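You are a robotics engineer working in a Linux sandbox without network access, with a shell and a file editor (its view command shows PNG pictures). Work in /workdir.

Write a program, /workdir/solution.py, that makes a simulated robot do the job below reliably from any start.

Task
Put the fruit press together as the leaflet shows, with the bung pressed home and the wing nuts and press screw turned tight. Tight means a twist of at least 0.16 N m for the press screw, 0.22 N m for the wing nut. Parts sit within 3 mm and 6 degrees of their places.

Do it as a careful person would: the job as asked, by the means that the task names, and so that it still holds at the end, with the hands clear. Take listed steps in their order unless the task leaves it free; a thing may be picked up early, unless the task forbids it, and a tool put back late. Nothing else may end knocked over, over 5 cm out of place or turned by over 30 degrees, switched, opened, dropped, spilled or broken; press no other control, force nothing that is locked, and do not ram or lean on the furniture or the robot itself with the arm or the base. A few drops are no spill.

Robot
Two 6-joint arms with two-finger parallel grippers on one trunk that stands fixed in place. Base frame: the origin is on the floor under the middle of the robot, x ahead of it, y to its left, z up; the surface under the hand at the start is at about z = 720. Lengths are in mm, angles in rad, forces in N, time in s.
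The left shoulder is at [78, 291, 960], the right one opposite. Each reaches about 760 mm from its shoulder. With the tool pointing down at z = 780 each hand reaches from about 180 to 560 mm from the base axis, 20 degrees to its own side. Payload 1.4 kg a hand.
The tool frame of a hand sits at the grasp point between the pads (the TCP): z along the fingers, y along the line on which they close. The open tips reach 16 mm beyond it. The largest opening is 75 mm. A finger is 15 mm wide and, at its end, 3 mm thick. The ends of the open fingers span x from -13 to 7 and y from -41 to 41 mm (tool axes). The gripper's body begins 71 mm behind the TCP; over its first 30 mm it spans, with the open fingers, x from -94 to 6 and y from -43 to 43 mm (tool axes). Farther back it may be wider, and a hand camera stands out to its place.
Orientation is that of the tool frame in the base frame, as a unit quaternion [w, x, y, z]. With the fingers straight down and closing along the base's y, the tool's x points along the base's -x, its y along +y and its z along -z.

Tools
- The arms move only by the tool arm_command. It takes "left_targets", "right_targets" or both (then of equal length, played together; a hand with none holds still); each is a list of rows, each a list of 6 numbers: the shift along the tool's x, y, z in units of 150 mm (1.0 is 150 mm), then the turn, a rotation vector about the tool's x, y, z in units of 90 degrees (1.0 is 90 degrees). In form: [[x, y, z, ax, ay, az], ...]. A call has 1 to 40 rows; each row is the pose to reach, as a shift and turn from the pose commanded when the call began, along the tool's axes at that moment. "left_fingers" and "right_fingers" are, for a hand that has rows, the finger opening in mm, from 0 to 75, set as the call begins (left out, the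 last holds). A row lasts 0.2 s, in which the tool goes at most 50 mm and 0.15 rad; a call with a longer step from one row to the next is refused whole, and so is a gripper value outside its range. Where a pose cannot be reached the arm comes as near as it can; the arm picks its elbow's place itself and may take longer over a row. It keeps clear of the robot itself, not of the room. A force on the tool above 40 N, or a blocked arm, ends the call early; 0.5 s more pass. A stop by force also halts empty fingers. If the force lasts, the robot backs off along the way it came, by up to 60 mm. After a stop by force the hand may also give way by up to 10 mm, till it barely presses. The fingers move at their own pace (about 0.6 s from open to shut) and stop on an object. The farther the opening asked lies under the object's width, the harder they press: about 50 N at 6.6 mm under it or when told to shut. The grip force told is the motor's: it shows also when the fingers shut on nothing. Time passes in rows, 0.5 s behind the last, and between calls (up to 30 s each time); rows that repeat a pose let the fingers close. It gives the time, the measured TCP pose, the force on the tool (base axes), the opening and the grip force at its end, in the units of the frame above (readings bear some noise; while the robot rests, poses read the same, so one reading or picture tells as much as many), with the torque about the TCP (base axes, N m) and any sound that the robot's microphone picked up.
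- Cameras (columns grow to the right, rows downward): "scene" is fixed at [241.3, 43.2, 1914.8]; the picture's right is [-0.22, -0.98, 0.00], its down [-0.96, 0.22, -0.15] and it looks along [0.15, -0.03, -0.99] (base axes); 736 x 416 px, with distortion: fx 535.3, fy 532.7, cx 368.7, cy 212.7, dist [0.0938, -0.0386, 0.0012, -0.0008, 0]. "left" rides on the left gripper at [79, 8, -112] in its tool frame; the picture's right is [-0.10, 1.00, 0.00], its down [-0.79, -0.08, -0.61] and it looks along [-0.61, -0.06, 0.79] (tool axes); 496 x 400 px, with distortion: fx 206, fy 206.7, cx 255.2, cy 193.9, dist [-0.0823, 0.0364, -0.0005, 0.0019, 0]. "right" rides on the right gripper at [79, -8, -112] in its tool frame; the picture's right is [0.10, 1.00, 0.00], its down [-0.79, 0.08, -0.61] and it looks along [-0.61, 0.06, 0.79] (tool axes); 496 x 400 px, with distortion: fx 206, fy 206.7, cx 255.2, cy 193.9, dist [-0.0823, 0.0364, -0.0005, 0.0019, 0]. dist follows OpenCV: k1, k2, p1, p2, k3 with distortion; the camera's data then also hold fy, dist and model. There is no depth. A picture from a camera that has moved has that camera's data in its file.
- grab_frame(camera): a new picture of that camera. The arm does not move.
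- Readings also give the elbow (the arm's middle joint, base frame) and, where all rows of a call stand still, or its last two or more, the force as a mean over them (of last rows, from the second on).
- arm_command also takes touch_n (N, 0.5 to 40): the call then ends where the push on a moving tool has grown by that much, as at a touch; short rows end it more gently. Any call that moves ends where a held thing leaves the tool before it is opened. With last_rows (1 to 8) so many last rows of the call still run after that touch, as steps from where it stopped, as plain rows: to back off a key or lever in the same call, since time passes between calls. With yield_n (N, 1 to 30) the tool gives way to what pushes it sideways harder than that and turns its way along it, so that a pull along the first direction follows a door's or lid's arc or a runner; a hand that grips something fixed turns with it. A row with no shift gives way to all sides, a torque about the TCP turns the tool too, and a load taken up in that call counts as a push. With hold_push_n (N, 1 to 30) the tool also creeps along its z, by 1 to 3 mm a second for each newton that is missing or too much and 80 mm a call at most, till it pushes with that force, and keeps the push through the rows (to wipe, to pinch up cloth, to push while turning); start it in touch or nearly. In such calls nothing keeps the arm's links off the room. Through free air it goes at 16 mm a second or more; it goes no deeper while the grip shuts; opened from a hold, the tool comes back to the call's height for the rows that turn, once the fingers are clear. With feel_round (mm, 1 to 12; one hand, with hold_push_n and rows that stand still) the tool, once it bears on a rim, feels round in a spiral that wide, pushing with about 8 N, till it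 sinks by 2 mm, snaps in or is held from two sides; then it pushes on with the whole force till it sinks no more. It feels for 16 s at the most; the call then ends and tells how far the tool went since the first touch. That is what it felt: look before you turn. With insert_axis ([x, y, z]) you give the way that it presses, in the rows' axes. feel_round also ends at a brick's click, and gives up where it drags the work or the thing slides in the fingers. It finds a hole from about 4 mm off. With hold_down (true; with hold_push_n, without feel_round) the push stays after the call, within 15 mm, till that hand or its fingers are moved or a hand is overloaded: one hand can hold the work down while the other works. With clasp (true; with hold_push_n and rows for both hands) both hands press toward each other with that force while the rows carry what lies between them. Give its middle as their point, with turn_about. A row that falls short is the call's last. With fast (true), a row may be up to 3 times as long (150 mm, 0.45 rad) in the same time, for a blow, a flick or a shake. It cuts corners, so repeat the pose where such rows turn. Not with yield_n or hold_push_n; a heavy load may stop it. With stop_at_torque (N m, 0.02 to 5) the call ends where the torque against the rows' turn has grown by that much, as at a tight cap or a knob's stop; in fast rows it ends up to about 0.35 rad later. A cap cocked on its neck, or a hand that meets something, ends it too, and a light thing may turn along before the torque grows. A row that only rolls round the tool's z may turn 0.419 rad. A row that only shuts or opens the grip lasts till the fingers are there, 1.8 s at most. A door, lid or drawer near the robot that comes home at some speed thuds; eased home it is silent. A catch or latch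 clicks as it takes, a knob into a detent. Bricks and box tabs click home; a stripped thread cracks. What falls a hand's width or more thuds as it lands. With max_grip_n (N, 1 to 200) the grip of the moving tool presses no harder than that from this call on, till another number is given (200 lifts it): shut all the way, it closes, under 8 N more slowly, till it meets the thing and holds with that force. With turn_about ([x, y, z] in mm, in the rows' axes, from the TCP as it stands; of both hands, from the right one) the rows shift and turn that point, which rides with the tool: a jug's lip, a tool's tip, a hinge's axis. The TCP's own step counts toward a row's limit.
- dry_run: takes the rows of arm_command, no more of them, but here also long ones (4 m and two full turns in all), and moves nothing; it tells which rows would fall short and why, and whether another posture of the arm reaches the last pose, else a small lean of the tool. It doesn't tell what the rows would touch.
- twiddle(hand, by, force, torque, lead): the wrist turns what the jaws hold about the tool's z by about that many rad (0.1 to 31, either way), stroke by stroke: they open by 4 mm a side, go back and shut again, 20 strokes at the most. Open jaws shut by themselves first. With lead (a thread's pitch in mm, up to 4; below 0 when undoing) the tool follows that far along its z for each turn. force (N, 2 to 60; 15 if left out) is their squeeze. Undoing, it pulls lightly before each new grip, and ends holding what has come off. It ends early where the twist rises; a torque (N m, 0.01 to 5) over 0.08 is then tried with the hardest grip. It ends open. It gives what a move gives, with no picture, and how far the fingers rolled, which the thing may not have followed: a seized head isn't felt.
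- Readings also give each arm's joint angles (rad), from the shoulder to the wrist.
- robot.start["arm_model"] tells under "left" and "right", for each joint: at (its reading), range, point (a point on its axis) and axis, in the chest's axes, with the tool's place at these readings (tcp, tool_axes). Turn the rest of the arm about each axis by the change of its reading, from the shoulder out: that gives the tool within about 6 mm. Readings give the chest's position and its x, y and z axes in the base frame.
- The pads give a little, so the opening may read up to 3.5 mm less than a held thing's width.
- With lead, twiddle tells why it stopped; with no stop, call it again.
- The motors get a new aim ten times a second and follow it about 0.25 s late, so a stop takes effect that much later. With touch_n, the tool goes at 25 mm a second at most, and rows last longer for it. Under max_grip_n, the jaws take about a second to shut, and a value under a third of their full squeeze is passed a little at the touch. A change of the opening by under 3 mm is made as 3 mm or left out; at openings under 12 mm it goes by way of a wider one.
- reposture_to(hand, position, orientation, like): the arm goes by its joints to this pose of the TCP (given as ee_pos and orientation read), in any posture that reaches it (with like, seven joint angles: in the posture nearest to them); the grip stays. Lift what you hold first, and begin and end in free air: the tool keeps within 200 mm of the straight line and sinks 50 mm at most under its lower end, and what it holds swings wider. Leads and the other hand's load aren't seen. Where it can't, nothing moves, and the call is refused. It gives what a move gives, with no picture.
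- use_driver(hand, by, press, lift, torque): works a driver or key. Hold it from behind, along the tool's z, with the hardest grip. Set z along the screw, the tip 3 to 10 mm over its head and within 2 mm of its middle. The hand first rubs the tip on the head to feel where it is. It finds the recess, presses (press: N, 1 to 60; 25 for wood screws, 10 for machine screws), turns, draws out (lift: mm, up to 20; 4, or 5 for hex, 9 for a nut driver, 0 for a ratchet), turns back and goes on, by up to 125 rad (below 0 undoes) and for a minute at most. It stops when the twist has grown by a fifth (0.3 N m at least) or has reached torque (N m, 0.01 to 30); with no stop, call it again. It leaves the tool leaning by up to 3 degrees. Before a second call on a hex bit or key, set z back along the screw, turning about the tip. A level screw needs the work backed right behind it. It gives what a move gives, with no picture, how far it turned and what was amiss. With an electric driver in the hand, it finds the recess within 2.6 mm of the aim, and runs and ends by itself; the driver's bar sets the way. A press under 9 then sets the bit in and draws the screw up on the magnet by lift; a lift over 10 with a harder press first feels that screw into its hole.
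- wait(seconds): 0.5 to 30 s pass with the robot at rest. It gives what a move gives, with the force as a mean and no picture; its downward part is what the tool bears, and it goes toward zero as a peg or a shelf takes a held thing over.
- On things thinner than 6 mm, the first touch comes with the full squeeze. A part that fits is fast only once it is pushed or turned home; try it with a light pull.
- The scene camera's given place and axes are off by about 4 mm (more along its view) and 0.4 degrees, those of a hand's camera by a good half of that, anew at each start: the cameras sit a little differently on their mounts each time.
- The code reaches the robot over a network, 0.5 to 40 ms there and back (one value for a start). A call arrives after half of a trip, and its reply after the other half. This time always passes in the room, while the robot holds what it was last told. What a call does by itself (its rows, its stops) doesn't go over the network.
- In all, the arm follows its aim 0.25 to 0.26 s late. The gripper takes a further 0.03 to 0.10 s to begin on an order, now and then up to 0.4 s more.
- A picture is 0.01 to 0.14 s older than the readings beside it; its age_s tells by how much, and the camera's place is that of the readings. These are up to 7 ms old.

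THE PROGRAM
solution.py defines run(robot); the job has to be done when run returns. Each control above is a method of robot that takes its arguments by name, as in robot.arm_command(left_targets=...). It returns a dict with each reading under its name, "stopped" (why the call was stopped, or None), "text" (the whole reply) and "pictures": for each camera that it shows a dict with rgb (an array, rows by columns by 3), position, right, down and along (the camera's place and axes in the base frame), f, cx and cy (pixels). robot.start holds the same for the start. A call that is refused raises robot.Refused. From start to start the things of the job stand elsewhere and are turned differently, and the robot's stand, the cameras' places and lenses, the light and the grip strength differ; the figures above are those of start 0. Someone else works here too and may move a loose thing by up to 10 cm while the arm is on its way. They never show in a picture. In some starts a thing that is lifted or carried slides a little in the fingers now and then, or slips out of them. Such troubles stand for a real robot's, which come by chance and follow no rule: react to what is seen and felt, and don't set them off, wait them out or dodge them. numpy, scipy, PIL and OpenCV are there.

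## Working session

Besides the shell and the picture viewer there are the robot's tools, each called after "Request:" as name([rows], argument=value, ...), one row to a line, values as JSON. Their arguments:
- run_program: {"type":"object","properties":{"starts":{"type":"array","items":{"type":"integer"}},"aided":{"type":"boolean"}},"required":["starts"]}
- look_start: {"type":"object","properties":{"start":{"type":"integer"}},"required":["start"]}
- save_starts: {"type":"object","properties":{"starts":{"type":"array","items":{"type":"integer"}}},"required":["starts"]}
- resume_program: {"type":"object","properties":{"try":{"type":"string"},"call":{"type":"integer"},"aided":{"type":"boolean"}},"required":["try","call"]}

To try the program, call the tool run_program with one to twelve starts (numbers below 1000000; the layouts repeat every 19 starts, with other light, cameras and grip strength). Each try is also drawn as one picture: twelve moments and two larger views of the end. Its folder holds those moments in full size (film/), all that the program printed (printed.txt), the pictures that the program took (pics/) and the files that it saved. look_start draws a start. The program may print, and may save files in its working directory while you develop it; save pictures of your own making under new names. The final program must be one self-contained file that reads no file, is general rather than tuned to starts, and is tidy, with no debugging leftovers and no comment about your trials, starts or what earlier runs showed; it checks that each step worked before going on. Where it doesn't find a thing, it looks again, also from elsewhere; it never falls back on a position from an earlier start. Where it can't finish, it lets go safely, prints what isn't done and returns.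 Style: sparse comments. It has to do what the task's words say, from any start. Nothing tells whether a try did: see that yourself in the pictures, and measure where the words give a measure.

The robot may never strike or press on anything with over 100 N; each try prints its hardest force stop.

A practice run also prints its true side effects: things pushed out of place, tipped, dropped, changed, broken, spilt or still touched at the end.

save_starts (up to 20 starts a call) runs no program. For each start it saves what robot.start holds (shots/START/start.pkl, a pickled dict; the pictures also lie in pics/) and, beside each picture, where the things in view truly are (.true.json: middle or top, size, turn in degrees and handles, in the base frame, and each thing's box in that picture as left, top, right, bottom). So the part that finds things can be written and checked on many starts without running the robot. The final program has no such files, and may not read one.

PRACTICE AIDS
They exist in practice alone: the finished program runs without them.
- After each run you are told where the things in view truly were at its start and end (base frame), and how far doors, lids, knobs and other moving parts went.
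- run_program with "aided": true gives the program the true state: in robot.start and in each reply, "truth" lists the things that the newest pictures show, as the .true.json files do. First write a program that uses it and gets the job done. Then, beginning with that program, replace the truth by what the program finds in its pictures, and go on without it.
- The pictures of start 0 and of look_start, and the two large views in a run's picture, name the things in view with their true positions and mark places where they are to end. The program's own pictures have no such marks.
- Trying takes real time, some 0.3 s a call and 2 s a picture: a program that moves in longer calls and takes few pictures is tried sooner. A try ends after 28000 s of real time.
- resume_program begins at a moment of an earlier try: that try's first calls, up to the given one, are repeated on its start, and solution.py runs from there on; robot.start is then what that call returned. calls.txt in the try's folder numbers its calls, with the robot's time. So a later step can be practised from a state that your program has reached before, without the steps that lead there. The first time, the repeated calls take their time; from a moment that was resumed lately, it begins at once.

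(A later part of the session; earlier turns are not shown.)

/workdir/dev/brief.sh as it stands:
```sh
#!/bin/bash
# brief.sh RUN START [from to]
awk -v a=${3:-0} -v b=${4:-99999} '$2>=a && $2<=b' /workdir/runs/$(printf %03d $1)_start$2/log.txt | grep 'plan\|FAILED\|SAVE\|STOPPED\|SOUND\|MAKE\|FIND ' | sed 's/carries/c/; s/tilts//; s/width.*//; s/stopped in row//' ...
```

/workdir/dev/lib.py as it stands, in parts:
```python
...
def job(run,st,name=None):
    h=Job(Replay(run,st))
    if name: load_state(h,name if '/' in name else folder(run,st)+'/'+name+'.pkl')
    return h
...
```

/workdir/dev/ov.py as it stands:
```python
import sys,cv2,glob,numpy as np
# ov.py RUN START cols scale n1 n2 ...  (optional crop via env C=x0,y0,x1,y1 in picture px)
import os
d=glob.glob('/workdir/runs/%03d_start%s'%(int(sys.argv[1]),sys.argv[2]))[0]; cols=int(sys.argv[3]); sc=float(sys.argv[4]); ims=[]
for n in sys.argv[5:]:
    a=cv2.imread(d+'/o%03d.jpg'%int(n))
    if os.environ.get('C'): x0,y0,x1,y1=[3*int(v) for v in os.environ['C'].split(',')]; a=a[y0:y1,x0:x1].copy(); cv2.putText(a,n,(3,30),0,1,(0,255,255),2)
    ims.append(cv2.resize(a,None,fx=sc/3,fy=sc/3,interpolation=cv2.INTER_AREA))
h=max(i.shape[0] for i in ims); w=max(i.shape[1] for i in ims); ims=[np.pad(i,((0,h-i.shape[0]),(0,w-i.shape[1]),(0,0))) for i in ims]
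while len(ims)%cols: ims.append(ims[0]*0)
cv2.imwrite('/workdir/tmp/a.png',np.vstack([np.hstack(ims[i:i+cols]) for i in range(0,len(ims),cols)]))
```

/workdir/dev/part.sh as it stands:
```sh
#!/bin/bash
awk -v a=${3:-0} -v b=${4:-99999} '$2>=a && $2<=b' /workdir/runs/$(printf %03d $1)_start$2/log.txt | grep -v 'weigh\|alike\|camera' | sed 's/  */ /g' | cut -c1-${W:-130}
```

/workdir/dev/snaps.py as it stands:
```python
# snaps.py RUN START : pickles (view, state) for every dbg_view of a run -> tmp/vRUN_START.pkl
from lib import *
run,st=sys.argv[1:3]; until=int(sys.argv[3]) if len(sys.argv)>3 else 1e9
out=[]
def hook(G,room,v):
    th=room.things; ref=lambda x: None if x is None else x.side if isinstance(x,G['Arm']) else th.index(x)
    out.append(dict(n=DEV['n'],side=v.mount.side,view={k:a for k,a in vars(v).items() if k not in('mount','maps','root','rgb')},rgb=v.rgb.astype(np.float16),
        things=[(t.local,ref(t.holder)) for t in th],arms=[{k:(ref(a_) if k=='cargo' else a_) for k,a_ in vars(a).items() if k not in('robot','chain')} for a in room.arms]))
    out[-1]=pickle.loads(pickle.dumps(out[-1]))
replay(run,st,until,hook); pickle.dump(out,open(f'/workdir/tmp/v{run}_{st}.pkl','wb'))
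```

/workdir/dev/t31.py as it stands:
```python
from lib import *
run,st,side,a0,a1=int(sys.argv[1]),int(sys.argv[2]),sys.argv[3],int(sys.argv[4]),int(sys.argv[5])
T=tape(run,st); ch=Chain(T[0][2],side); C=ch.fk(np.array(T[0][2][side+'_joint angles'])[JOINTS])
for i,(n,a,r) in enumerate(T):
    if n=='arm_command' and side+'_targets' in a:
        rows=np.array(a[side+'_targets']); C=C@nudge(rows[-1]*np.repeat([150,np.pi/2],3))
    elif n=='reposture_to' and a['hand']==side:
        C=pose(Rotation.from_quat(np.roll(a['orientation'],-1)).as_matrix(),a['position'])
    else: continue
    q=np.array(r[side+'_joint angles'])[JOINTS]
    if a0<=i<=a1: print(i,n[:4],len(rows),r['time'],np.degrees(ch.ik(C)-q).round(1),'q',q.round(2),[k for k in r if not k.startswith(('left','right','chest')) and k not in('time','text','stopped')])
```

Request:
run_program(starts=[0,4,5,8,9,12])

```text
start 0: the program ran to its end; ended at 1274 s after 754 calls; force stops 0; side effects: none; picture: runs/045_start0/film.png
truly, at the start (base frame, mm): strainer disc middle [441.0, 482.0, 730.0], turned 161.0 degrees; basket cage middle [520.0, 337.0, 756.0], turned -175.0 degrees; stave middle [496.0, -82.0, 773.0], turned 0.0 degrees; stave middle [496.0, -124.0, 773.0], turned 0.0 degrees; stave middle [496.0, -166.0, 773.0], turned 0.0 degrees; stave middle [496.0, -208.0, 773.0], turned 0.0 degrees; stave middle [540.0, -82.0, 773.0], turned 0.0 degrees; stave middle [540.0, -124.0, 773.0], turned 0.0 degrees; stave middle [540.0, -166.0, 773.0], turned 0.0 degrees; stave middle [540.0, -208.0, 773.0], turned 0.0 degrees; stave middle [584.0, -82.0, 773.0], turned 0.0 degrees; stave middle [584.0, -124.0, 773.0], turned 0.0 degrees; stave middle [584.0, -166.0, 773.0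], turned 0.0 degrees; stave middle [584.0, -208.0, 773.0], turned 0.0 degrees; press ram middle [365.0, 327.0, 764.0], turned 0.0 degrees; cross beam middle [363.0, 99.0, 733.0], turned -90.0 degrees
truly, at the end (base frame, mm): strainer disc middle [495.0, 110.0, 756.0], turned 163.0 degrees; basket cage middle [495.0, 110.0, 782.0], turned -90.0 degrees; stave middle [496.0, -82.0, 773.0], turned 0.0 degrees; stave middle [496.0, -124.0, 773.0], turned 0.0 degrees; stave middle [496.0, -166.0, 773.0], turned 0.0 degrees; stave middle [496.0, -208.0, 773.0], turned 0.0 degrees; stave middle [540.0, -82.0, 773.0], turned 0.0 degrees; stave middle [540.0, -124.0, 773.0], turned 0.0 degrees; stave middle [540.0, -166.0, 773.0], turned 0.0 degrees; stave middle [540.0, -208.0, 773.0], turned 0.0 degrees; stave middle [584.0, -82.0, 773.0], turned 0.0 degrees; stave middle [584.0, -124.0, 773.0], turned 0.0 degrees; stave middle [584.0, -166.0, 773.0], turned 0.0 degrees; stave middle [584.0, -208.0, 773.0], turned 0.0 degrees; press ram middle [495.0, 110.0, 810.0], turned -9.0 degrees; cross beam middle [495.0, 110.0, 887.0], turned -90.0 degrees
done

start 4: the program ran to its end; ended at 1399 s after 887 calls; force stops 0; side effects: none; picture: runs/045_start4/film.png
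truly, at the start (base frame, mm): strainer disc middle [349.0, 371.0, 730.0], turned -91.0 degrees; basket cage middle [533.0, 215.0, 756.0], turned 143.0 degrees; stave middle [496.0, -182.0, 773.0], turned 0.0 degrees; stave middle [496.0, -224.0, 773.0], turned 0.0 degrees; stave middle [496.0, -266.0, 773.0], turned 0.0 degrees; stave middle [496.0, -308.0, 773.0], turned 0.0 degrees; stave middle [540.0, -182.0, 773.0], turned 0.0 degrees; stave middle [540.0, -224.0, 773.0], turned 0.0 degrees; stave middle [540.0, -266.0, 773.0], turned 0.0 degrees; stave middle [540.0, -308.0, 773.0], turned 0.0 degrees; stave middle [584.0, -182.0, 773.0], turned 0.0 degrees; stave middle [584.0, -224.0, 773.0], turned 0.0 degrees; stave middle [584.0, -266.0, 773.0], turned 0.0 degrees; stave middle [584.0, -308.0, 773.0], turned 0.0 degrees; press ram middle [346.0, 218.0, 764.0], turned -96.0 degrees; cross beam middle [343.0, 1.0, 733.0], turned -74.0 degrees
truly, at the end (base frame, mm): strainer disc middle [495.0, 11.0, 756.0], turned -93.0 degrees; basket cage middle [495.0, 10.0, 782.0], turned 90.0 degrees; stave middle [496.0, -182.0, 773.0], turned 0.0 degrees; stave middle [496.0, -224.0, 773.0], turned 0.0 degrees; stave middle [496.0, -266.0, 773.0], turned 0.0 degrees; stave middle [496.0, -308.0, 773.0], turned 0.0 degrees; stave middle [540.0, -182.0, 773.0], turned 0.0 degrees; stave middle [540.0, -224.0, 773.0], turned 0.0 degrees; stave middle [540.0, -266.0, 773.0], turned 0.0 degrees; stave middle [540.0, -308.0, 773.0], turned 0.0 degrees; stave middle [584.0, -182.0, 773.0], turned 0.0 degrees; stave middle [584.0, -224.0, 773.0], turned 0.0 degrees; stave middle [584.0, -266.0, 773.0], turned 0.0 degrees; stave middle [584.0, -308.0, 773.0],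 turned 0.0 degrees; press ram middle [493.0, 11.0, 810.0], turned -93.0 degrees; cross beam middle [495.0, 9.0, 887.0], turned -90.0 degrees
done

start 5: the program ran to its end; ended at 610 s after 303 calls; force stops 0; side effects: none; picture: runs/045_start5/film.png
truly, at the start (base frame, mm): strainer disc middle [430.0, 418.0, 730.0], turned -109.0 degrees; basket cage middle [547.0, 212.0, 756.0], turned -69.0 degrees; stave middle [496.0, -182.0, 773.0], turned 0.0 degrees; stave middle [496.0, -224.0, 773.0], turned 0.0 degrees; stave middle [496.0, -266.0, 773.0], turned 0.0 degrees; stave middle [496.0, -308.0, 773.0], turned 0.0 degrees; stave middle [540.0, -182.0, 773.0], turned 0.0 degrees; stave middle [540.0, -224.0, 773.0], turned 0.0 degrees; stave middle [540.0, -266.0, 773.0], turned 0.0 degrees; stave middle [540.0, -308.0, 773.0], turned 0.0 degrees; stave middle [584.0, -182.0, 773.0], turned 0.0 degrees; stave middle [584.0, -224.0, 773.0], turned 0.0 degrees; stave middle [584.0, -266.0, 773.0], turned 0.0 degrees; stave middle [584.0, -308.0, 773.0], turned 0.0 degrees; press ram middle [373.0, 242.0, 764.0], turned 11.0 degrees; cross beam middle [382.0, 51.0, 733.0], turned -112.0 degrees
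truly, at the end (base frame, mm): strainer disc middle [495.0, 10.0, 756.0], turned -100.0 degrees; basket cage middle [502.0, 10.0, 784.0], turned -95.0 degrees; stave middle [496.0, -182.0, 773.0], turned 0.0 degrees; stave middle [496.0, -224.0, 773.0], turned 0.0 degrees; stave middle [496.0, -266.0, 773.0], turned 0.0 degrees; stave middle [496.0, -308.0, 773.0], turned 0.0 degrees; stave middle [540.0, -182.0, 773.0], turned 0.0 degrees; stave middle [540.0, -224.0, 773.0], turned 0.0 degrees; stave middle [540.0, -266.0, 773.0], turned 0.0 degrees; stave middle [540.0, -308.0, 773.0], turned 0.0 degrees; stave middle [584.0, -182.0, 773.0], turned 0.0 degrees; stave middle [584.0, -224.0, 773.0], turned 0.0 degrees; stave middle [584.0, -266.0, 773.0], turned 0.0 degrees; stave middle [584.0, -308.0, 773.0], turned 0.0 degrees; press ram middle [497.0, 16.0, 810.0], turned 15.0 degrees; cross beam middle [382.0, 51.0, 733.0], turned -112.0 degrees
the press ram doesn't go in

start 8: the program ran to its end; ended at 338 s after 169 calls; force stops 0; side effects: none; picture: runs/045_start8/film.png
truly, at the start (base frame, mm): strainer disc middle [352.0, 483.0, 730.0], turned 44.0 degrees; basket cage middle [506.0, 410.0, 756.0], turned -90.0 degrees; stave middle [496.0, -82.0, 773.0], turned 0.0 degrees; stave middle [496.0, -124.0, 773.0], turned 0.0 degrees; stave middle [496.0, -166.0, 773.0], turned 0.0 degrees; stave middle [496.0, -208.0, 773.0], turned 0.0 degrees; stave middle [540.0, -82.0, 773.0], turned 0.0 degrees; stave middle [540.0, -124.0, 773.0], turned 0.0 degrees; stave middle [540.0, -166.0, 773.0], turned 0.0 degrees; stave middle [540.0, -208.0, 773.0], turned 0.0 degrees; stave middle [584.0, -82.0, 773.0], turned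 0.0 degrees; stave middle [584.0, -124.0, 773.0], turned 0.0 degrees; stave middle [584.0, -166.0, 773.0], turned 0.0 degrees; stave middle [584.0, -208.0, 773.0], turned 0.0 degrees; press ram middle [350.0, 304.0, 764.0], turned 17.0 degrees; cross beam middle [337.0, 115.0, 733.0], turned -87.0 degrees
truly, at the end (base frame, mm): strainer disc middle [494.0, 110.0, 756.0], turned 44.0 degrees; basket cage middle [495.0, 110.0, 782.0], turned -90.0 degrees; stave middle [496.0, -82.0, 773.0], turned 0.0 degrees; stave middle [496.0, -124.0, 773.0], turned 0.0 degrees; stave middle [496.0, -166.0, 773.0], turned 0.0 degrees; stave middle [496.0, -208.0, 773.0], turned 0.0 degrees; stave middle [540.0, -82.0, 773.0], turned 0.0 degrees; stave middle [540.0, -124.0, 773.0], turned 0.0 degrees; stave middle [540.0, -166.0, 773.0], turned 0.0 degrees; stave middle [540.0, -208.0, 773.0], turned 0.0 degrees; stave middle [584.0, -82.0, 773.0], turned 0.0 degrees; stave middle [584.0, -124.0, 773.0], turned 0.0 degrees; stave middle [584.0, -166.0, 773.0], turned 0.0 degrees; stave middle [584.0, -208.0, 773.0], turned 0.0 degrees; press ram middle [494.0, 110.0, 810.0], turned 18.0 degrees; cross beam middle [337.0, 115.0, 733.0], turned -87.0 degrees
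no way to take the wing nut

start 9: the program ran to its end; ended at 1458 s after 920 calls; force stops 0; side effects: none; picture: runs/045_start9/film.png
truly, at the start (base frame, mm): strainer disc middle [357.0, 316.0, 730.0], turned -2.0 degrees; basket cage middle [542.0, 191.0, 756.0], turned -117.0 degrees; stave middle [496.0, -232.0, 773.0], turned 0.0 degrees; stave middle [496.0, -274.0, 773.0], turned 0.0 degrees; stave middle [496.0, -316.0, 773.0], turned 0.0 degrees; stave middle [496.0, -358.0, 773.0], turned 0.0 degrees; stave middle [540.0, -232.0, 773.0], turned 0.0 degrees; stave middle [540.0, -274.0, 773.0], turned 0.0 degrees; stave middle [540.0, -316.0, 773.0], turned 0.0 degrees; stave middle [540.0, -358.0, 773.0], turned 0.0 degrees; stave middle [584.0, -232.0, 773.0], turned 0.0 degrees; stave middle [584.0, -274.0, 773.0], turned 0.0 degrees; stave middle [584.0, -316.0, 773.0], turned 0.0 degrees; stave middle [584.0, -358.0, 773.0], turned 0.0 degrees; press ram middle [355.0, 144.0, 764.0], turned 142.0 degrees; cross beam middle [354.0, -90.0, 733.0], turned -82.0 degrees
truly, at the end (base frame, mm): strainer disc middle [495.0, -40.0, 756.0], turned -9.0 degrees; basket cage middle [495.0, -39.0, 782.0], turned -90.0 degrees; stave middle [496.0, -232.0, 773.0], turned 0.0 degrees; stave middle [496.0, -274.0, 773.0], turned 0.0 degrees; stave middle [496.0, -316.0, 773.0], turned 0.0 degrees; stave middle [496.0, -358.0, 773.0], turned 0.0 degrees; stave middle [540.0, -232.0, 773.0], turned 0.0 degrees; stave middle [540.0, -274.0, 773.0], turned 0.0 degrees; stave middle [540.0, -316.0, 773.0], turned 0.0 degrees; stave middle [540.0, -358.0, 773.0], turned 0.0 degrees; stave middle [584.0, -232.0, 773.0],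 turned 0.0 degrees; stave middle [584.0, -274.0, 773.0], turned 0.0 degrees; stave middle [584.0, -316.0, 773.0], turned 0.0 degrees; stave middle [584.0, -358.0, 773.0], turned 0.0 degrees; press ram middle [494.0, -38.0, 810.0], turned 143.0 degrees; cross beam middle [495.0, -39.0, 887.0], turned -90.0 degrees
done

start 12: the program ran to its end; ended at 221 s after 117 calls; force stops 0; side effects: cider bung is still touched; picture: runs/045_start12/film.png
truly, at the start (base frame, mm): strainer disc middle [381.0, 402.0, 730.0], turned -38.0 degrees; basket cage middle [547.0, 223.0, 756.0], turned -113.0 degrees; stave middle [496.0, -182.0, 773.0], turned 0.0 degrees; stave middle [496.0, -224.0, 773.0], turned 0.0 degrees; stave middle [496.0, -266.0, 773.0], turned 0.0 degrees; stave middle [496.0, -308.0, 773.0], turned 0.0 degrees; stave middle [540.0, -182.0, 773.0], turned 0.0 degrees; stave middle [540.0, -224.0, 773.0], turned 0.0 degrees; stave middle [540.0, -266.0, 773.0], turned 0.0 degrees; stave middle [540.0, -308.0, 773.0], turned 0.0 degrees; stave middle [584.0, -182.0, 773.0], turned 0.0 degrees; stave middle [584.0, -224.0, 773.0], turned 0.0 degrees; stave middle [584.0, -266.0, 773.0], turned 0.0 degrees; stave middle [584.0, -308.0, 773.0], turned 0.0 degrees; press ram middle [371.0, 226.0, 764.0], turned 84.0 degrees; cross beam middle [388.0, 15.0, 733.0], turned -83.0 degrees
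truly, at the end (base frame, mm): strainer disc middle [381.0, 402.0, 730.0], turned -38.0 degrees; basket cage middle [547.0, 223.0, 756.0], turned -113.0 degrees; stave middle [496.0, -182.0, 773.0], turned 0.0 degrees; stave middle [496.0, -224.0, 773.0], turned 0.0 degrees; stave middle [496.0, -266.0, 773.0], turned 0.0 degrees; stave middle [496.0, -308.0, 773.0], turned 0.0 degrees; stave middle [540.0, -182.0, 773.0], turned 0.0 degrees; stave middle [540.0, -224.0, 773.0], turned 0.0 degrees; stave middle [540.0, -266.0, 773.0], turned 0.0 degrees; stave middle [540.0, -308.0, 773.0], turned 0.0 degrees; stave middle [584.0, -182.0, 773.0], turned 0.0 degrees; stave middle [584.0, -224.0, 773.0], turned 0.0 degrees; stave middle [584.0, -266.0, 773.0], turned 0.0 degrees; stave middle [584.0, -308.0, 773.0], turned 0.0 degrees; press ram middle [371.0, 226.0, 764.0], turned 84.0 degrees; cross beam middle [388.0, 15.0, 733.0], turned -83.0 degrees
the way is out of reach
While clearing off, the way is out of reach.
While clearing off, the way is out of reach.
While clearing off, the way is out of reach.
```

```bash
cd /workdir; for s in 5 8 12; do echo == $s; dev/brief.sh 45 $s | head -40; done
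```

```text
== 5
25/11 38 plan bung 6.21 c 2 right  (hd 28 tilt -0) (hd -60 tilt -0) 
44/14 88 plan bung 3.72 c 1 right  (hd 120 tilt -25) (hd 0 tilt 65) 
77/18 148 SOUND [('heard', 'snap')]
82/18 156 SAVE 0 bung
82/18 156 plan strainer disc 2.82 c 1 left  (hd -66 tilt 20) (hd -60 tilt 20) 
107/23 196 SAVE 1 strainer disc
107/23 196 plan basket cage 2.00 c 1 left  (hd -54 tilt 40) (hd -75 tilt 40) 
137/28 260 FAILED the basket cage doesn't go in
138/28 262 plan basket cage 2.70 c 1 left  (hd -73 tilt 39) (hd -74 tilt 39) 
153/31 280 SAVE 2 basket cage
153/31 280 SAVE 3 staves
153/31 280 SAVE 4 staves
153/31 280 SAVE 5 staves
153/31 280 SAVE 6 staves
153/31 280 SAVE 7 staves
153/31 280 SAVE 8 staves
153/31 280 SAVE 9 staves
153/31 280 SAVE 10 staves
153/31 280 SAVE 11 staves
153/31 280 SAVE 12 staves
153/31 280 SAVE 13 staves
153/31 280 SAVE 14 staves
153/31 280 plan press ram 2.00 c 1 left  (hd -58 tilt 25) (hd -60 tilt 25) 
157/33 286 FAILED the press ram is not where it was
161/35 290 FIND press ram[315.6 190.8 719.9 yaw -0.1 slant 0.0]
161/35 290 plan press ram 2.00 c 1 left  (hd -60 tilt 25) (hd -60 tilt 25) 
186/41 323 FAILED the press ram is not seated
186/41 323 plan press ram 2.00 c 1 left  (hd -30 tilt 25) (hd -30 tilt 25) 
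209/45 376 FAILED the press ram doesn't go in
210/45 377 plan press ram 2.70 c 1 left  (hd -30 tilt 25) (hd -30 tilt 25) 
228/47 421 FAILED the press ram doesn't go in
229/47 423 plan press ram 3.40 c 1 left  (hd -30 tilt 25) (hd -30 tilt 25) 
244/49 464 FAILED the press ram doesn't go in
245/49 465 plan press ram 4.10 c 1 left  (hd -30 tilt 25) (hd -30 tilt 25) 
263/51 509 FAILED the press ram doesn't go in
264/51 511 plan press ram 4.80 c 1 left  (hd -30 tilt 26) (hd -30 tilt 26) 
279/53 552 FAILED the press ram doesn't go in
280/53 553 plan press ram 5.50 c 1 left  (hd -30 tilt 26) (hd -30 tilt 26) 
295/55 594 FAILED the press ram doesn't go in
== 8
25/11 39 plan bung 2.96 c 1 left  (hd -135 tilt 0) (hd 45 tilt 0) 
35/13 75 FAILED the bung was missed
36/13 78 plan bung 9.02 c 2 right  (hd -62 tilt 0) (hd -90 tilt 0) 
39/14 90 FAILED the bung is not where it was
43/16 94 FIND bung[423.0 -27.4 728.9 yaw -24.4 slant 90.0]
43/16 94 plan bung 7.54 c 2 right  (hd 65 tilt 15) (hd -30 tilt 15) 
64/19 131 plan bung 4.38 c 1 right  (hd 150 tilt -25) (hd 0 tilt 65) 
90/23 185 SOUND [('heard', 'snap')]
95/23 192 SAVE 0 bung
95/23 192 plan strainer disc 2.75 c 1 left  (hd -30 tilt 10) (hd -30 tilt 10) 
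119/28 232 SAVE 1 strainer disc
119/28 232 plan basket cage 2.00 c 1 left  (hd 45 tilt 35) (hd 45 tilt 35) 
143/33 268 SAVE 2 basket cage
143/33 268 SAVE 3 staves
143/33 268 SAVE 4 staves
143/33 268 SAVE 5 staves
143/33 268 SAVE 6 staves
143/33 268 SAVE 7 staves
143/33 268 SAVE 8 staves
143/33 268 SAVE 9 staves
143/33 268 SAVE 10 staves
143/33 268 SAVE 11 staves
143/33 268 SAVE 12 staves
143/33 268 SAVE 13 staves
143/33 268 SAVE 14 staves
143/33 268 plan press ram 2.00 c 1 left  (hd -76 tilt 25) (hd -75 tilt 25) 
168/39 304 SAVE 15 press ram
168/39 304 FAILED no way to take the wing nut
168/39 304 FAILED no way to take the wing nut
168/39 304 FAILED no way to take the wing nut
168/39 304 FAILED no way to take the wing nut
168/39 304 FAILED no way to take the wing nut
168/39 304 FAILED no way to take the wing nut
168/39 304 FAILED no way to take the wing nut
168/39 304 FAILED no way to take the wing nut
== 12
25/11 39 plan bung 3.33 c 1 right  (hd 45 tilt 55) (hd -45 tilt 55) 
44/14 94 FIND bung[?]
45/15 94 FIND bung[?]
48/17 101 FIND bung[?]
52/19 106 FIND bung[323.2 -172.4 729.0 yaw 39.9 slant 90.0]
52/19 106 plan bung 3.61 c 1 right  (hd 131 tilt -25) (hd 0 tilt 65) 
54/20 114 FAILED the bung lies otherwise
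54/20 114 plan bung 6.06 c 2 right  (hd -46 tilt -0) (hd 90 tilt -0) 
72/23 148 plan bung 3.56 c 1 right  (hd 90 tilt -25) (hd 0 tilt 65) 
113/27 213 STOPPED None ["row 1 (row 1: the arm would meet the robot's body; short by 15.0 mm and 0.052 rad)"]
114/27 214 FAILED the arm was stopped
116/27 220 STOPPED  11 (right hand): the arm was blocked (forearm on something outside); the commanded pose is
117/27 221 FAILED the arm was stopped
117/27 221 FAILED the way is out of reach
117/27 221 FAILED the way is out of reach
117/27 221 FAILED the way is out of reach
117/27 221 FAILED the way is out of reach
117/27 221 FAILED the way is out of reach
```

```bash
cd /workdir && for s in 0 4 9; do echo == $s; dev/brief.sh 45 $s | grep -v "SAVE.*staves" | grep "FAILED\|MAKE\|STOPPED\|FIND"; done
```

```text
== 0
164/36 285 STOPPED  11 (left hand): the held thing left the tool; the commanded pose is now the measured one [
165/36 286 FAILED the arm was stopped
170/38 297 FIND wing nut[?]
173/40 300 FIND wing nut[390.6 -30.7 728.4 yaw -137.1 slant 90.0]
200/45 358 FAILED the wing nut lies otherwise
219/49 392 FIND wing nut[365.3 450.7 728.3 yaw 110.7 slant 90.2]
221/50 397 FAILED the wing nut lies otherwise
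234/53 418 STOPPED  5 (left hand): the held thing left the tool; the commanded pose is now the measured one []
235/53 419 FAILED the arm was stopped
245/55 437 FIND wing nut[354.6 447.7 720.0 yaw 18.9 slant 0.0]
430/79 770 STOPPED None ['row 4 (row 4: joint 6 at its end (1 is at the shoulder); short by 0.0 mm and 0.122 r
431/79 771 FAILED the arm was stopped
447/81 797 STOPPED None ['row 4 (row 4: joint 6 at its end (1 is at the shoulder); short by 1.0 mm and 0.122 r
448/81 798 FAILED the arm was stopped
== 4
45/15 91 FIND bung[365.8 -195.0 729.0 yaw 98.6 slant 90.0]
175/39 294 FAILED the press ram is not seated
207/45 334 FAILED the press ram is not seated
265/57 423 STOPPED None ["row 4 (row 4: the arm would meet the robot's body; short by 13.0 mm and 0.0 rad)"]
266/57 424 FAILED the arm was stopped
331/68 538 STOPPED None ['row 5 (row 5: joint 4 at its end (1 is at the shoulder); short by 1.0 mm and 0.052 r
332/68 540 FAILED the arm was stopped
569/94 897 FAILED the wing nut is not where it was
573/96 902 FIND wing nut[322.0 -257.7 720.0 yaw 51.5 slant 0.0]
== 9
45/15 97 FIND bung[419.3 -235.0 728.9 yaw 7.5 slant 90.0]
192/42 333 FAILED the wing nut lies otherwise
215/46 377 FIND wing nut[311.7 156.7 728.5 yaw 98.9 slant 90.2]
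217/47 382 FAILED the wing nut lies otherwise
219/48 384 FAILED the wing nut lies otherwise
221/49 385 FAILED the wing nut lies otherwise
263/56 463 FAILED the wing nut lies otherwise
```

```bash
cd /workdir && dev/part.sh 45 5 196 281; grep "camera" runs/045_start5/log.txt | awk '$2>=196 && $2<=281' | cut -c1-150
```

```text
107/23 196 SAVE 1 strainer disc
107/23 196 plan basket cage 2.00 carries 1 left tilts (hd -54 tilt 40) (hd -75 tilt 40) width 18.10 to [492.7 10.4 745.7 yaw 90.1 
109/24 199 spot basket cage[545.1 212.9 720.4 yaw 110.3 slant 0.0] 0.60 184 0.70
111/25 202 spot basket cage[544.4 214.6 720.2 yaw 110.8 slant 0.0] 0.54 232 0.71
115/25 207 at grasp [-0.05 -0.04 0.38]
116/25 208 gap 17.10 18.10 [-0.45 -0.15 -0.23]
119/26 215 in hand [-0.31 -0.06 -0.2 0.07 -0.42 0.28] 0.28 0.26 235
121/27 217 in hand [-0.35 0.16 -0.15 0.41 -0.24 -0.11] 0.31 0.30 155
121/27 217 off [-1.68 -4.26 3.46]
124/28 220 in hand [ 0.14 0.34 -0.51 0.51 0.06 0.07] 0.36 0.36 150
124/28 220 off [ 0.99 -0.84 -0.2 ]
127/28 223 settled [-0.09 -0.11 0.5 ]
128/28 225 lower 9.50 [ 3.25 -0.19 -19.75] [1.2 2.9 3.6]
129/28 229 wiggle [ 2.11 0.02 -20.77] [ 3.5 -1.6 -1.1]
130/28 233 wiggle [ 2. -0.29 -20.3 ] [ 1.6 -1.7 -1.1]
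131/28 238 wiggle [ 1.72 -0.58 -20.07] [ 2.3 -1.1 -1.9]
132/28 242 wiggle [ -0.42 -0.74 -20.24] [ 2.2 -1.7 -1.5]
133/28 246 wiggle [ 0.36 -1.16 -19.15] [ 3.8 -1.3 0.4]
134/28 250 wiggle [ -4.2 -0.6 -12.27] [ 3.9 -3.2 -1.8]
135/28 252 lower -2 [ -1.67 2.05 -11.21] [5. 0.3 0.6]
136/28 256 wiggle [-1.63 0.87 -9.41] [ 0.5 -1. -2.7]
137/28 260 wiggle [-2.13 1.34 -9.49] [ 3.9 -2.9 -1.6]
137/28 260 FAILED the basket cage doesn't go in
138/28 262 plan basket cage 2.70 carries 1 left tilts (hd -73 tilt 39) (hd -74 tilt 39) width 19.10 to [492.7 10.4 745.7 yaw 90.1 
140/29 264 in hand [ 0.09 0.06 -0.42 0.1 0.01 -0.05] 0.29 0.31 228
142/30 266 in hand [-0.07 0.35 0.28 0.63 -0.08 -0.01] 0.41 0.37 140
142/30 266 off [2.9 1.21 0.69]
146/30 271 settled [-0.04 0.19 -1.38]
147/30 273 lower 11.38 [ -0.38 0.65 -12.47] [ 0.5 -0.1 -1.4]
148/30 274 lower -2 [-0.57 1.35 -0.02] [0.3 1.6 1.9]
152/31 279 PLACED basket cage[492.5 10.9 745.8 yaw 89.8 slant 0.3] [ 0.5 0.19 0.12 0.18 -0.24 -0.27] 0.50 164
152/31 279 PLACED basket cage[492.5 10.2 749.9 yaw 90.0 slant 0.3] [-0.17 0.17 4.21 0. -0.28 -0.13] 0.28 164
153/31 280 SAVE 2 basket cage
153/31 280 SAVE 3 staves
153/31 280 SAVE 4 staves
153/31 280 SAVE 5 staves
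153/31 280 SAVE 6 staves
153/31 280 SAVE 7 staves
153/31 280 SAVE 8 staves
153/31 280 SAVE 9 staves
153/31 280 SAVE 10 staves
153/31 280 SAVE 11 staves
153/31 280 SAVE 12 staves
153/31 280 SAVE 13 staves
153/31 280 SAVE 14 staves
153/31 280 plan press ram 2.00 carries 1 left tilts (hd -58 tilt 25) (hd -60 tilt 25) width 29.60 to [492.7 10.4 765.7 yaw 0.1 sla
109/24 199   camera [-0.46  1.74 -1.43] [0.08 0.16 0.08] 214.77 274.17 basket cage[545.0 212.9 720.2 yaw 110.4 slant 0.0]
111/25 202   camera [-0.67  2.34 -1.02] [0.18 0.18 0.08] 242.21 255.70 basket cage[544.4 214.3 720.4 yaw 110.7 slant 0.0]
119/26 215   camera [-2.28 -0.43 -1.88] [ 0.07  0.23 -0.1 ] 25.24 44.99 {}
121/27 217   camera [-0.69  1.27 -3.98] [0.05 0.15 0.15] 22.99 81.37 {}
124/28 220   camera [-1.07  0.69 -4.14] [0.05 0.18 0.18] 67.90 67.90 {}
140/29 264   camera [-0.89  0.39 -2.26] [0.54 0.13 0.1 ] 28.96 54.84 {}
142/30 266   camera [-1.26  0.33 -2.93] [0.45 0.18 0.1 ] 70.80 68.01 {}
152/31 279   camera [-1.33  0.24 -3.02] [0.49 0.15 0.04] 138.88 138.88 {}
```

```bash
cd /workdir && python3 dev/ov.py 45 5 3 0.42 26 27 28 29 30 31
```

```text
(no output)
```

View /workdir/tmp/a.png

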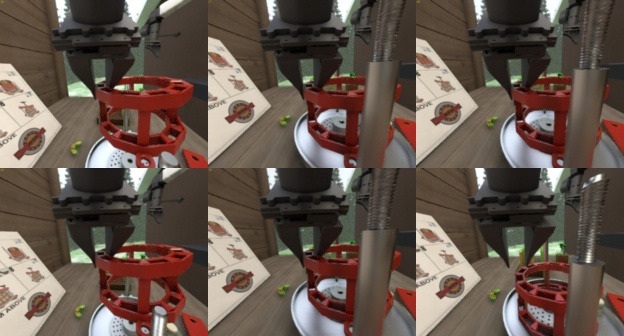

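```bash
cd /workdir && dev/part.sh 45 5 290 380; cat dev/ov.py; python3 - <<'E'
import cv2,numpy as np
ims=[cv2.resize(cv2.imread(f'/workdir/runs/045_start5/o{n:03d}.jpg')[450:1200,450:1400],None,fx=.55,fy=.55,interpolation=cv2.INTER_AREA) for n in (31,39,41,45)]
cv2.imwrite('/workdir/tmp/a.png',np.vstack([np.hstack(ims[:2]),np.hstack(ims[2:])]))
E
```

```text
161/35 290 try press ram[315.6 190.8 719.9 yaw -0.1 slant 0.0] 0.79
161/35 290 FIND press ram[315.6 190.8 719.9 yaw -0.1 slant 0.0]
161/35 290 plan press ram 2.00 carries 1 left tilts (hd -60 tilt 25) (hd -60 tilt 25) width 29.60 to [492.7 10.4 765.7 yaw 0.1 sla
163/36 293 spot press ram[314.7 190.8 719.9 yaw -0.1 slant 0.0] 0.79 73 0.81
165/37 295 spot press ram[314.4 190.8 719.9 yaw -0.0 slant 0.0] 0.73 95 0.82
167/37 298 at grasp [-0.26 0.25 -0.71]
168/37 299 gap 29.00 29.60 [-0.08 1.16 -0.79]
171/38 305 in hand [-0.48 0.61 -1.14 0.34 -0.65 -0.18] 0.62 0.63 82
173/39 307 in hand [ 0.53 0.34 0.04 0.16 -0.3 -0.09] 0.55 0.55 83
173/39 307 off [ 0.55 -1.55 2.7 ]
174/39 308 settled [0.17 0.25 0.2 ]
175/39 310 lower 60.80 [ 0.24 0.23 -60.34] [ 4.3 -2.7 0.3]
176/39 312 lower 40.34 [ 1. -0.72 -40.36] [ 1.5 -0.4 -0.4]
177/39 314 lower 20.36 [ -0.11 1.24 -21.49] [ 0.5 0. -0.7]
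178/39 315 lower 1.49 [-1.07 0.37 -3.18] [ 0.6 0. -1. ]
179/39 316 lower -2 [0.08 0.14 1.58] [-0.5 -0.4 -1. ]
180/40 316 in hand [ 0.29 -0.02 -0.35 -0.3 -0.24 0.13] 0.65 0.58 51
182/40 319 ram at [-0.51 -0.28 -0.94]
186/41 323 PLACED press ram[492.7 13.5 766.7 yaw 0.1 slant 0.3] [ 0.07 3.04 0.99 -0.3 -0.12 0. ] 0.62 67
186/41 323 PLACED press ram[493.1 10.5 791.4 yaw 0.1 slant 0.1] [ 0.47 0.06 25.74 -0.13 0.04 -0. ] 0.37 74
186/41 323 FAILED the press ram is not seated
186/41 323 plan press ram 2.00 carries 1 left tilts (hd -30 tilt 25) (hd -30 tilt 25) width 29.60 to [492.7 10.4 765.7 yaw 0.1 sla
188/42 326 spot press ram[492.8 13.1 766.8 yaw 0.1 slant 0.5] 0.64 72 0.65
190/43 328 spot press ram[492.8 12.8 766.8 yaw 0.1 slant 0.7] 0.55 68 0.57
192/43 331 at grasp [ 0.12 -0.31 -0.47]
193/43 332 gap 29.00 29.60 [ 0.63 -0.31 -0.86]
196/44 336 in hand [-1.08 0.62 1.29 0.33 0.49 -0.2 ] 0.54 0.52 84
198/45 338 in hand [-0.66 0.54 0.72 0.34 0. -0.2 ] 0.58 0.64 83
198/45 338 off [0.29 0.07 1.57]
199/45 339 settled [-0.17 -0.39 1.38]
200/45 341 lower 59.62 [ 1.46 1.02 -58.08] [ 3.8 -2.3 -0.8]
201/45 342 lower 38.08 [ 4.29 -1.04 -45.81] [0.5 0. 7.8]
202/45 347 wiggle [ 3.93 -0.5 -46.62] [ 2.6 -1.4 3.5]
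203/45 351 wiggle [ 3.41 -0.33 -47.27] [ 2.6 -2.6 2.5]
204/45 355 wiggle [ 2.83 -0.09 -47.91] [ 1.4 -1.6 1.9]
205/45 359 wiggle [ 2.98 0.09 -46.94] [ 1.4 -1.9 0.4]
206/45 363 wiggle [ 1.48 0.19 -48.37] [ 2.9 -3.2 2.7]
207/45 367 wiggle [ 2.05 -0.19 -47. ] [ 2.8 -2.2 3.1]
208/45 371 wiggle [ 1.14 0.29 -47.97] [ 1.1 -1.3 0.5]
209/45 376 wiggle [ 1.42 0.06 -47.23] [ 3.2 -2.4 0.8]
209/45 376 FAILED the press ram doesn't go in
210/45 377 plan press ram 2.70 carries 1 left tilts (hd -30 tilt 25) (hd -30 tilt 25) width 31.00 to [492.7 10.4 765.7 yaw 0.1 sla
212/46 378 in hand [ 0.62 0.59 -0.01 0.2 -0.15 -0.17] 0.61 0.61 87
214/47 380 in hand [-0.48 -0.32 0.34 -0.16 0.54 0.12] 0.62 0.61 86
214/47 380 off [ 1.48 1.71 -0.42]
import sys,cv2,glob,numpy as np
# ov.py RUN START cols scale n1 n2 ...  (optional crop via env C=x0,y0,x1,y1 in picture px)
import os
d=glob.glob('/workdir/runs/%03d_start%s'%(int(sys.argv[1]),sys.argv[2]))[0]; cols=int(sys.argv[3]); sc=float(sys.argv[4]); ims=[]
for n in sys.argv[5:]:
    a=cv2.imread(d+'/o%03d.jpg'%int(n))
    if os.environ.get('C'): x0,y0,x1,y1=[3*int(v) for v in os.environ['C'].split(',')]; a=a[y0:y1,x0:x1].copy(); cv2.putText(a,n,(3,30),0,1,(0,255,255),2)
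    ims.append(cv2.resize(a,None,fx=sc/3,fy=sc/3,interpolation=cv2.INTER_AREA))
h=max(i.shape[0] for i in ims); w=max(i.shape[1] for i in ims); ims=[np.pad(i,((0,h-i.shape[0]),(0,w-i.shape[1]),(0,0))) for i in ims]
while len(ims)%cols: ims.append(ims[0]*0)
cv2.imwrite('/workdir/tmp/a.png',np.vstack([np.hstack(ims[i:i+cols]) for i in range(0,len(ims),cols)]))
```

View /workdir/tmp/a.png

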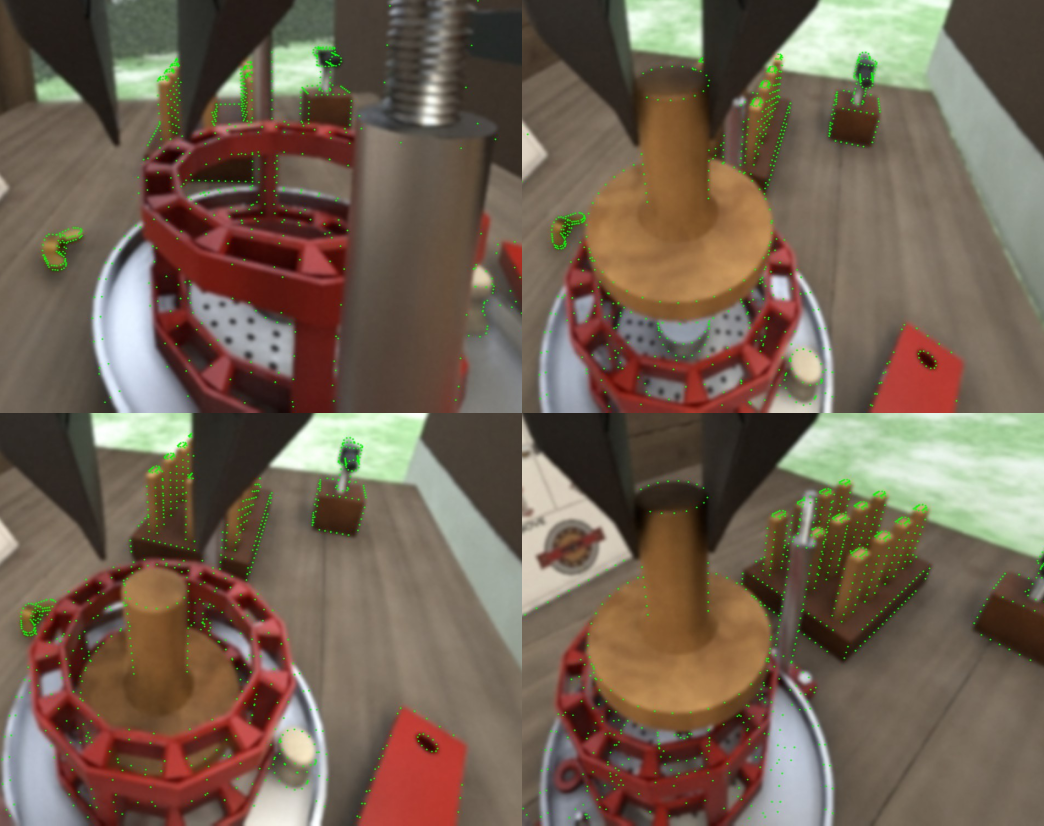

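```bash
cd /workdir && for s in 0 4 8 9; do grep "ram at\|PLACED press" runs/045_start$s/log.txt | grep -v " 7[7-9].\.. yaw" | cut -c1-140; done; dev/part.sh 45 12 148 222 | tail -42
```

```text
147/33 261   ram at [ 0.15  0.43 -1.65]
151/34 265 PLACED press ram[492.0 104.1 765.7 yaw -0.1 slant 0.3] [-0.13  0.04  0.16 -0.22 -0.17  0.  ] 0.59 71
727/118 1226 PLACED press screw[492.1 104.0 862.1 yaw 104.9 slant 0.5] [-0.03  0.06 -0.91  0.08 -0.49  0.07] 0.42 74
727/118 1226 PLACED press screw[492.2 104.0 867.6 yaw 105.2 slant 0.8] [-0.03 -0.02  4.55 -0.14 -0.75  0.38] 0.24 76
171/38 290   ram at [-0.8  -0.04 -1.44]
175/39 294 PLACED press ram[499.5 14.5 766.3 yaw 0.3 slant 0.2] [ 2.15  0.23  0.12 -0.11 -0.19  0.  ] 0.70 70
203/44 330   ram at [ 0.65 -0.4  -0.41]
207/45 334 PLACED press ram[496.4 16.2 766.4 yaw 0.3 slant 0.2] [-0.97  1.95  0.23 -0.09 -0.17  0.  ] 0.79 57
228/50 360   ram at [ 0.5   0.34 -0.54]
232/51 364 PLACED press ram[495.6 14.8 766.5 yaw 0.3 slant 0.6] [-1.7   0.5   0.28 -0.38 -0.41  0.  ] 0.69 66
852/132 1340 PLACED press screw[497.4 14.2 863.0 yaw -150.0 slant 0.7] [ 0.03  0.07 -0.63  0.01 -0.75 -0.29] 0.59 75
852/132 1340 PLACED press screw[497.3 14.2 867.8 yaw -149.7 slant 0.3] [ 0.07  0.02  4.08 -0.24 -0.14  0.08] 0.49 74
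163/38 298   ram at [ 0.23 -0.06 -0.62]
167/39 302 PLACED press ram[487.6 109.5 766.9 yaw 0.0 slant 0.7] [-0.21 -0.04  0.53 -0.7  -0.13  0.  ] 0.74 72
184/40 316   ram at [ 0.54  0.29 -0.62]
188/41 320 PLACED press ram[493.9 -34.8 766.6 yaw 0.3 slant 0.7] [-0.06  1.16  0.3  -0.52 -0.45  0.  ] 0.67 63
842/129 1358 PLACED press screw[494.0 -35.9 862.4 yaw -179.9 slant 0.8] [-0.04 -0.04 -1.43  0.1  -0.82 -0.12] 0.55 76
842/129 1358 PLACED press screw[493.8 -35.6 868.7 yaw 179.4 slant 0.7] [ 0.15 -0.37  4.86 -0.34  0.6  -0.81] 0.46 77
72/23 148 plan bung 3.56 carries 1 right tilts (hd 90 tilt -25) (hd 0 tilt 65) width 18 to [417.0 13.1 738.9 yaw 0.1 slant 0.0]
74/24 150 spot bung[319.0 -210.3 729.0 yaw 0.4 slant 90.0] 0.46 55 0.59
76/25 152 spot bung[319.0 -210.3 729.0 yaw 2.5 slant 90.0] 0.42 57 0.52
81/25 159 at grasp [ 1.83 1.6 -0.65]
82/25 160 on table [ 1.75 1.37 -0.18] 1.54
84/25 162 gap 15.90 18 [ 1.65 1.68 -0.8 ]
87/26 169 in hand [ 2.61 -0.62 1.59 0.15 -23.99 -0.05] 0.25 0.44 36
89/27 173 in hand [-0.12 0.08 -0.08 -0.04 0.99 0.01] 0.40 0.43 33
89/27 173 off [ 0.72 -0.18 1.08]
92/27 176 settled [-0.04 -0.07 -0.23]
93/27 178 down [-2.92 -0.4 0.66]
94/27 186 felt [-3.39 -0.65 1.51]
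95/27 190 pushed [-1.6 -2.29 5.88]
97/27 192 play [-0.73 4.34 0.83]
99/27 198 home [-2.85 0.46 7.04]
100/27 199 press 5.00 [-1.98 0.56 0.69] [3.88 1.92 2.11]
101/27 200 press 8.00 [-1.23 0.54 1.07] [3.11 0.27 1.77]
102/27 201 press 11.00 [-0.17 1.3 1.78] [4.45 0.85 4.2 ]
103/27 202 press 14.00 [0.38 1.99 2.26] [3.09 0.35 6.24]
104/27 204 press 17.00 [0.72 2.2 2.73] [ 2.85 0.35 10.2 ]
105/27 205 press 20.00 [0.66 2.33 3.49] [ 1.73 0.55 14.13]
106/27 206 press 23.00 [1.55 3.32 4.57] [ 2.11 0.21 16.43]
107/27 207 press 26.00 [2.74 4.23 5.7 ] [ 1.96 -1.03 18.91]
108/27 208 press 29.00 [3.27 4.94 6.47] [ 2.39 -0.37 21.76]
109/27 209 press 32.00 [ 4.48 6.32 10.05] [ 3.52 0.77 22.44]
110/27 210 press 35.00 [ 5.55 7.14 12.69] [ 4.3 1.66 23.24]
111/27 211 press 38.00 [ 5.81 7.26 13.07] [ 5.09 1.58 25.57]
112/27 212 press 41.00 [ 6.28 7.45 13.67] [ 4.16 0.68 29.21]
113/27 213 STOPPED None ["row 1 (row 1: the arm would meet the robot's body; short by 15.0 mm and 0.052 rad)"]
114/27 214 FAILED the arm was stopped
116/27 220 STOPPED stopped in row 11 (right hand): the arm was blocked (forearm on something outside); the commanded pose is now t
117/27 221 FAILED the arm was stopped
117/27 221 FAILED the way is out of reach
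117/27 221 FAILED the way is out of reach
117/27 221 FAILED the way is out of reach
117/27 221 FAILED the way is out of reach
117/27 221 FAILED the way is out of reach
```

```bash
cd /workdir/dev && python3 t31.py 45 12 right 108 118 | cut -c1-200; python3 t31.py 45 4 right 264 265| cut -c1-200; python3 t31.py 45 4 left 264 265| cut -c1-200;  python3 t31.py 45 4 right 330 331| cut -c1-200; python3 t31.py 45 4 left 330 331| cut -c1-200; python3 t31.py 45 0 left 428 430| cut -c1-200;python3 t31.py 45 0 right 428 430| cut -c1-200; cd ..; dev/part.sh 45 4 405 424 | tail -4;  dev/part.sh 45 4 525 540 | tail -4; dev/part.sh 45 0 755 771 | tail -5; python3 -c "
import sys; sys.path.insert(0,'dev')
from lib import *
h=job(45,12); print(h.right.chain.limits.T, h.left.chain.limits.T)"
```

```text
108 arm_ 3 208.0 [ 0.4  7.6  4.6 14.  -7.  -0.7] q [0.84 0.71 1.85 0.08 2.06 0.68] []
109 arm_ 3 209.1 [ 0.4  8.1  5.  15.5 -7.8 -0.7] q [0.84 0.72 1.85 0.08 2.06 0.68] []
110 arm_ 3 210.2 [ 0.4  8.7  5.5 17.  -8.6 -0.7] q [0.84 0.72 1.85 0.08 2.06 0.68] []
111 arm_ 3 211.3 [ 0.4  9.4  6.1 18.5 -9.4 -0.7] q [0.84 0.72 1.85 0.08 2.06 0.68] []
112 arm_ 3 212.5 [  0.4  10.2   6.6  20.1 -10.1  -0.6] q [0.84 0.72 1.85 0.08 2.05 0.68] []
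113 arm_ 3 213.2 [  0.4  11.    7.1  21.6 -10.9  -0.6] q [0.84 0.72 1.85 0.08 2.05 0.68] []
115 arm_ 12 217.1 [-0.2  2.6 -0.4  2.5 -1.1 -0.7] q [0.78 0.81 1.48 0.92 1.89 0.61] []
116 arm_ 22 220.0 [-48.4 -12.6 -77.2  64.4   8.8 -21.4] q [0.5  1.07 1.35 1.53 1.96 0.23] ['the right forearm leant on something, up to 39 N', 'hardest press of base, trunk or arm so far', 'stops so f
265 arm_ 13 423.2 [ -0.7  27.3   5.2 -31.   -1.1  -0.2] q [ 0.68 -0.07  2.61 -0.    2.02  0.48] []
330 arm_ 3 536.9 [-0.2 -1.8  1.4 -1.4 -0.5  0.2] q [0.2  0.67 1.12 1.26 1.21 1.77] []
331 arm_ 19 538.5 [  0.5  -8.2  12.5 -22.5  -5.2 -82. ] q [0.39 0.85 0.79 1.51 1.7  1.81] []
428 arm_ 15 768.4 [ 0.1  2.2 -5.1  2.6 -0.  -0. ] q [0.2  0.68 1.1  1.34 1.8  1.7 ] []
430 arm_ 40 770.0 [  -1.1    3.    -9.3   12.7  -17.1 -161.2] q [0.2  0.72 1.02 1.46 1.77 2.03] []
261/56 414 gap 38.70 40.00 [0.79 1.44 4.16]
264/57 422 in hand [-0.47 -0.43 0.24 -0.51 -2.02 0.68] 0.70 0.70 68
265/57 423 STOPPED None ["row 4 (row 4: the arm would meet the robot's body; short by 13.0 mm and 0.0 rad)"]
266/57 424 FAILED the arm was stopped
329/68 536 PLACED wing nut[496.7 113.7 901.4 yaw -179.5 slant 0.9] [ 0.19 0.56 4.21 -0.82 0.25 0.2 ] 0.52 82
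330/68 537 STROKE left (hd 0 tilt 15) 16.80
331/68 538 STOPPED None ['row 5 (row 5: joint 4 at its end (1 is at the shoulder); short by 1.0 mm and 0.052 rad)']
332/68 540 FAILED the arm was stopped
427/78 765 STROKE left (hd 82 tilt 15) 40
429/79 768 gauge wing nut[492.4 204.0 890.6 yaw 15.0 slant 0.0] 0.52 0.19 12
429/79 768 STROKE left (hd -75 tilt 15) 40
430/79 770 STOPPED None ['row 4 (row 4: joint 6 at its end (1 is at the shoulder); short by 0.0 mm and 0.122 rad)']
431/79 771 FAILED the arm was stopped
[[-2.58 -1.54  0.03 -1.54  0.03 -2.06]
 [ 1.22  2.06  3.05  1.54  3.11  2.06]] [[-2.58 -1.54  0.03 -1.54  0.03 -2.06]
 [ 1.22  2.06  3.05  1.54  3.11  2.06]]
```

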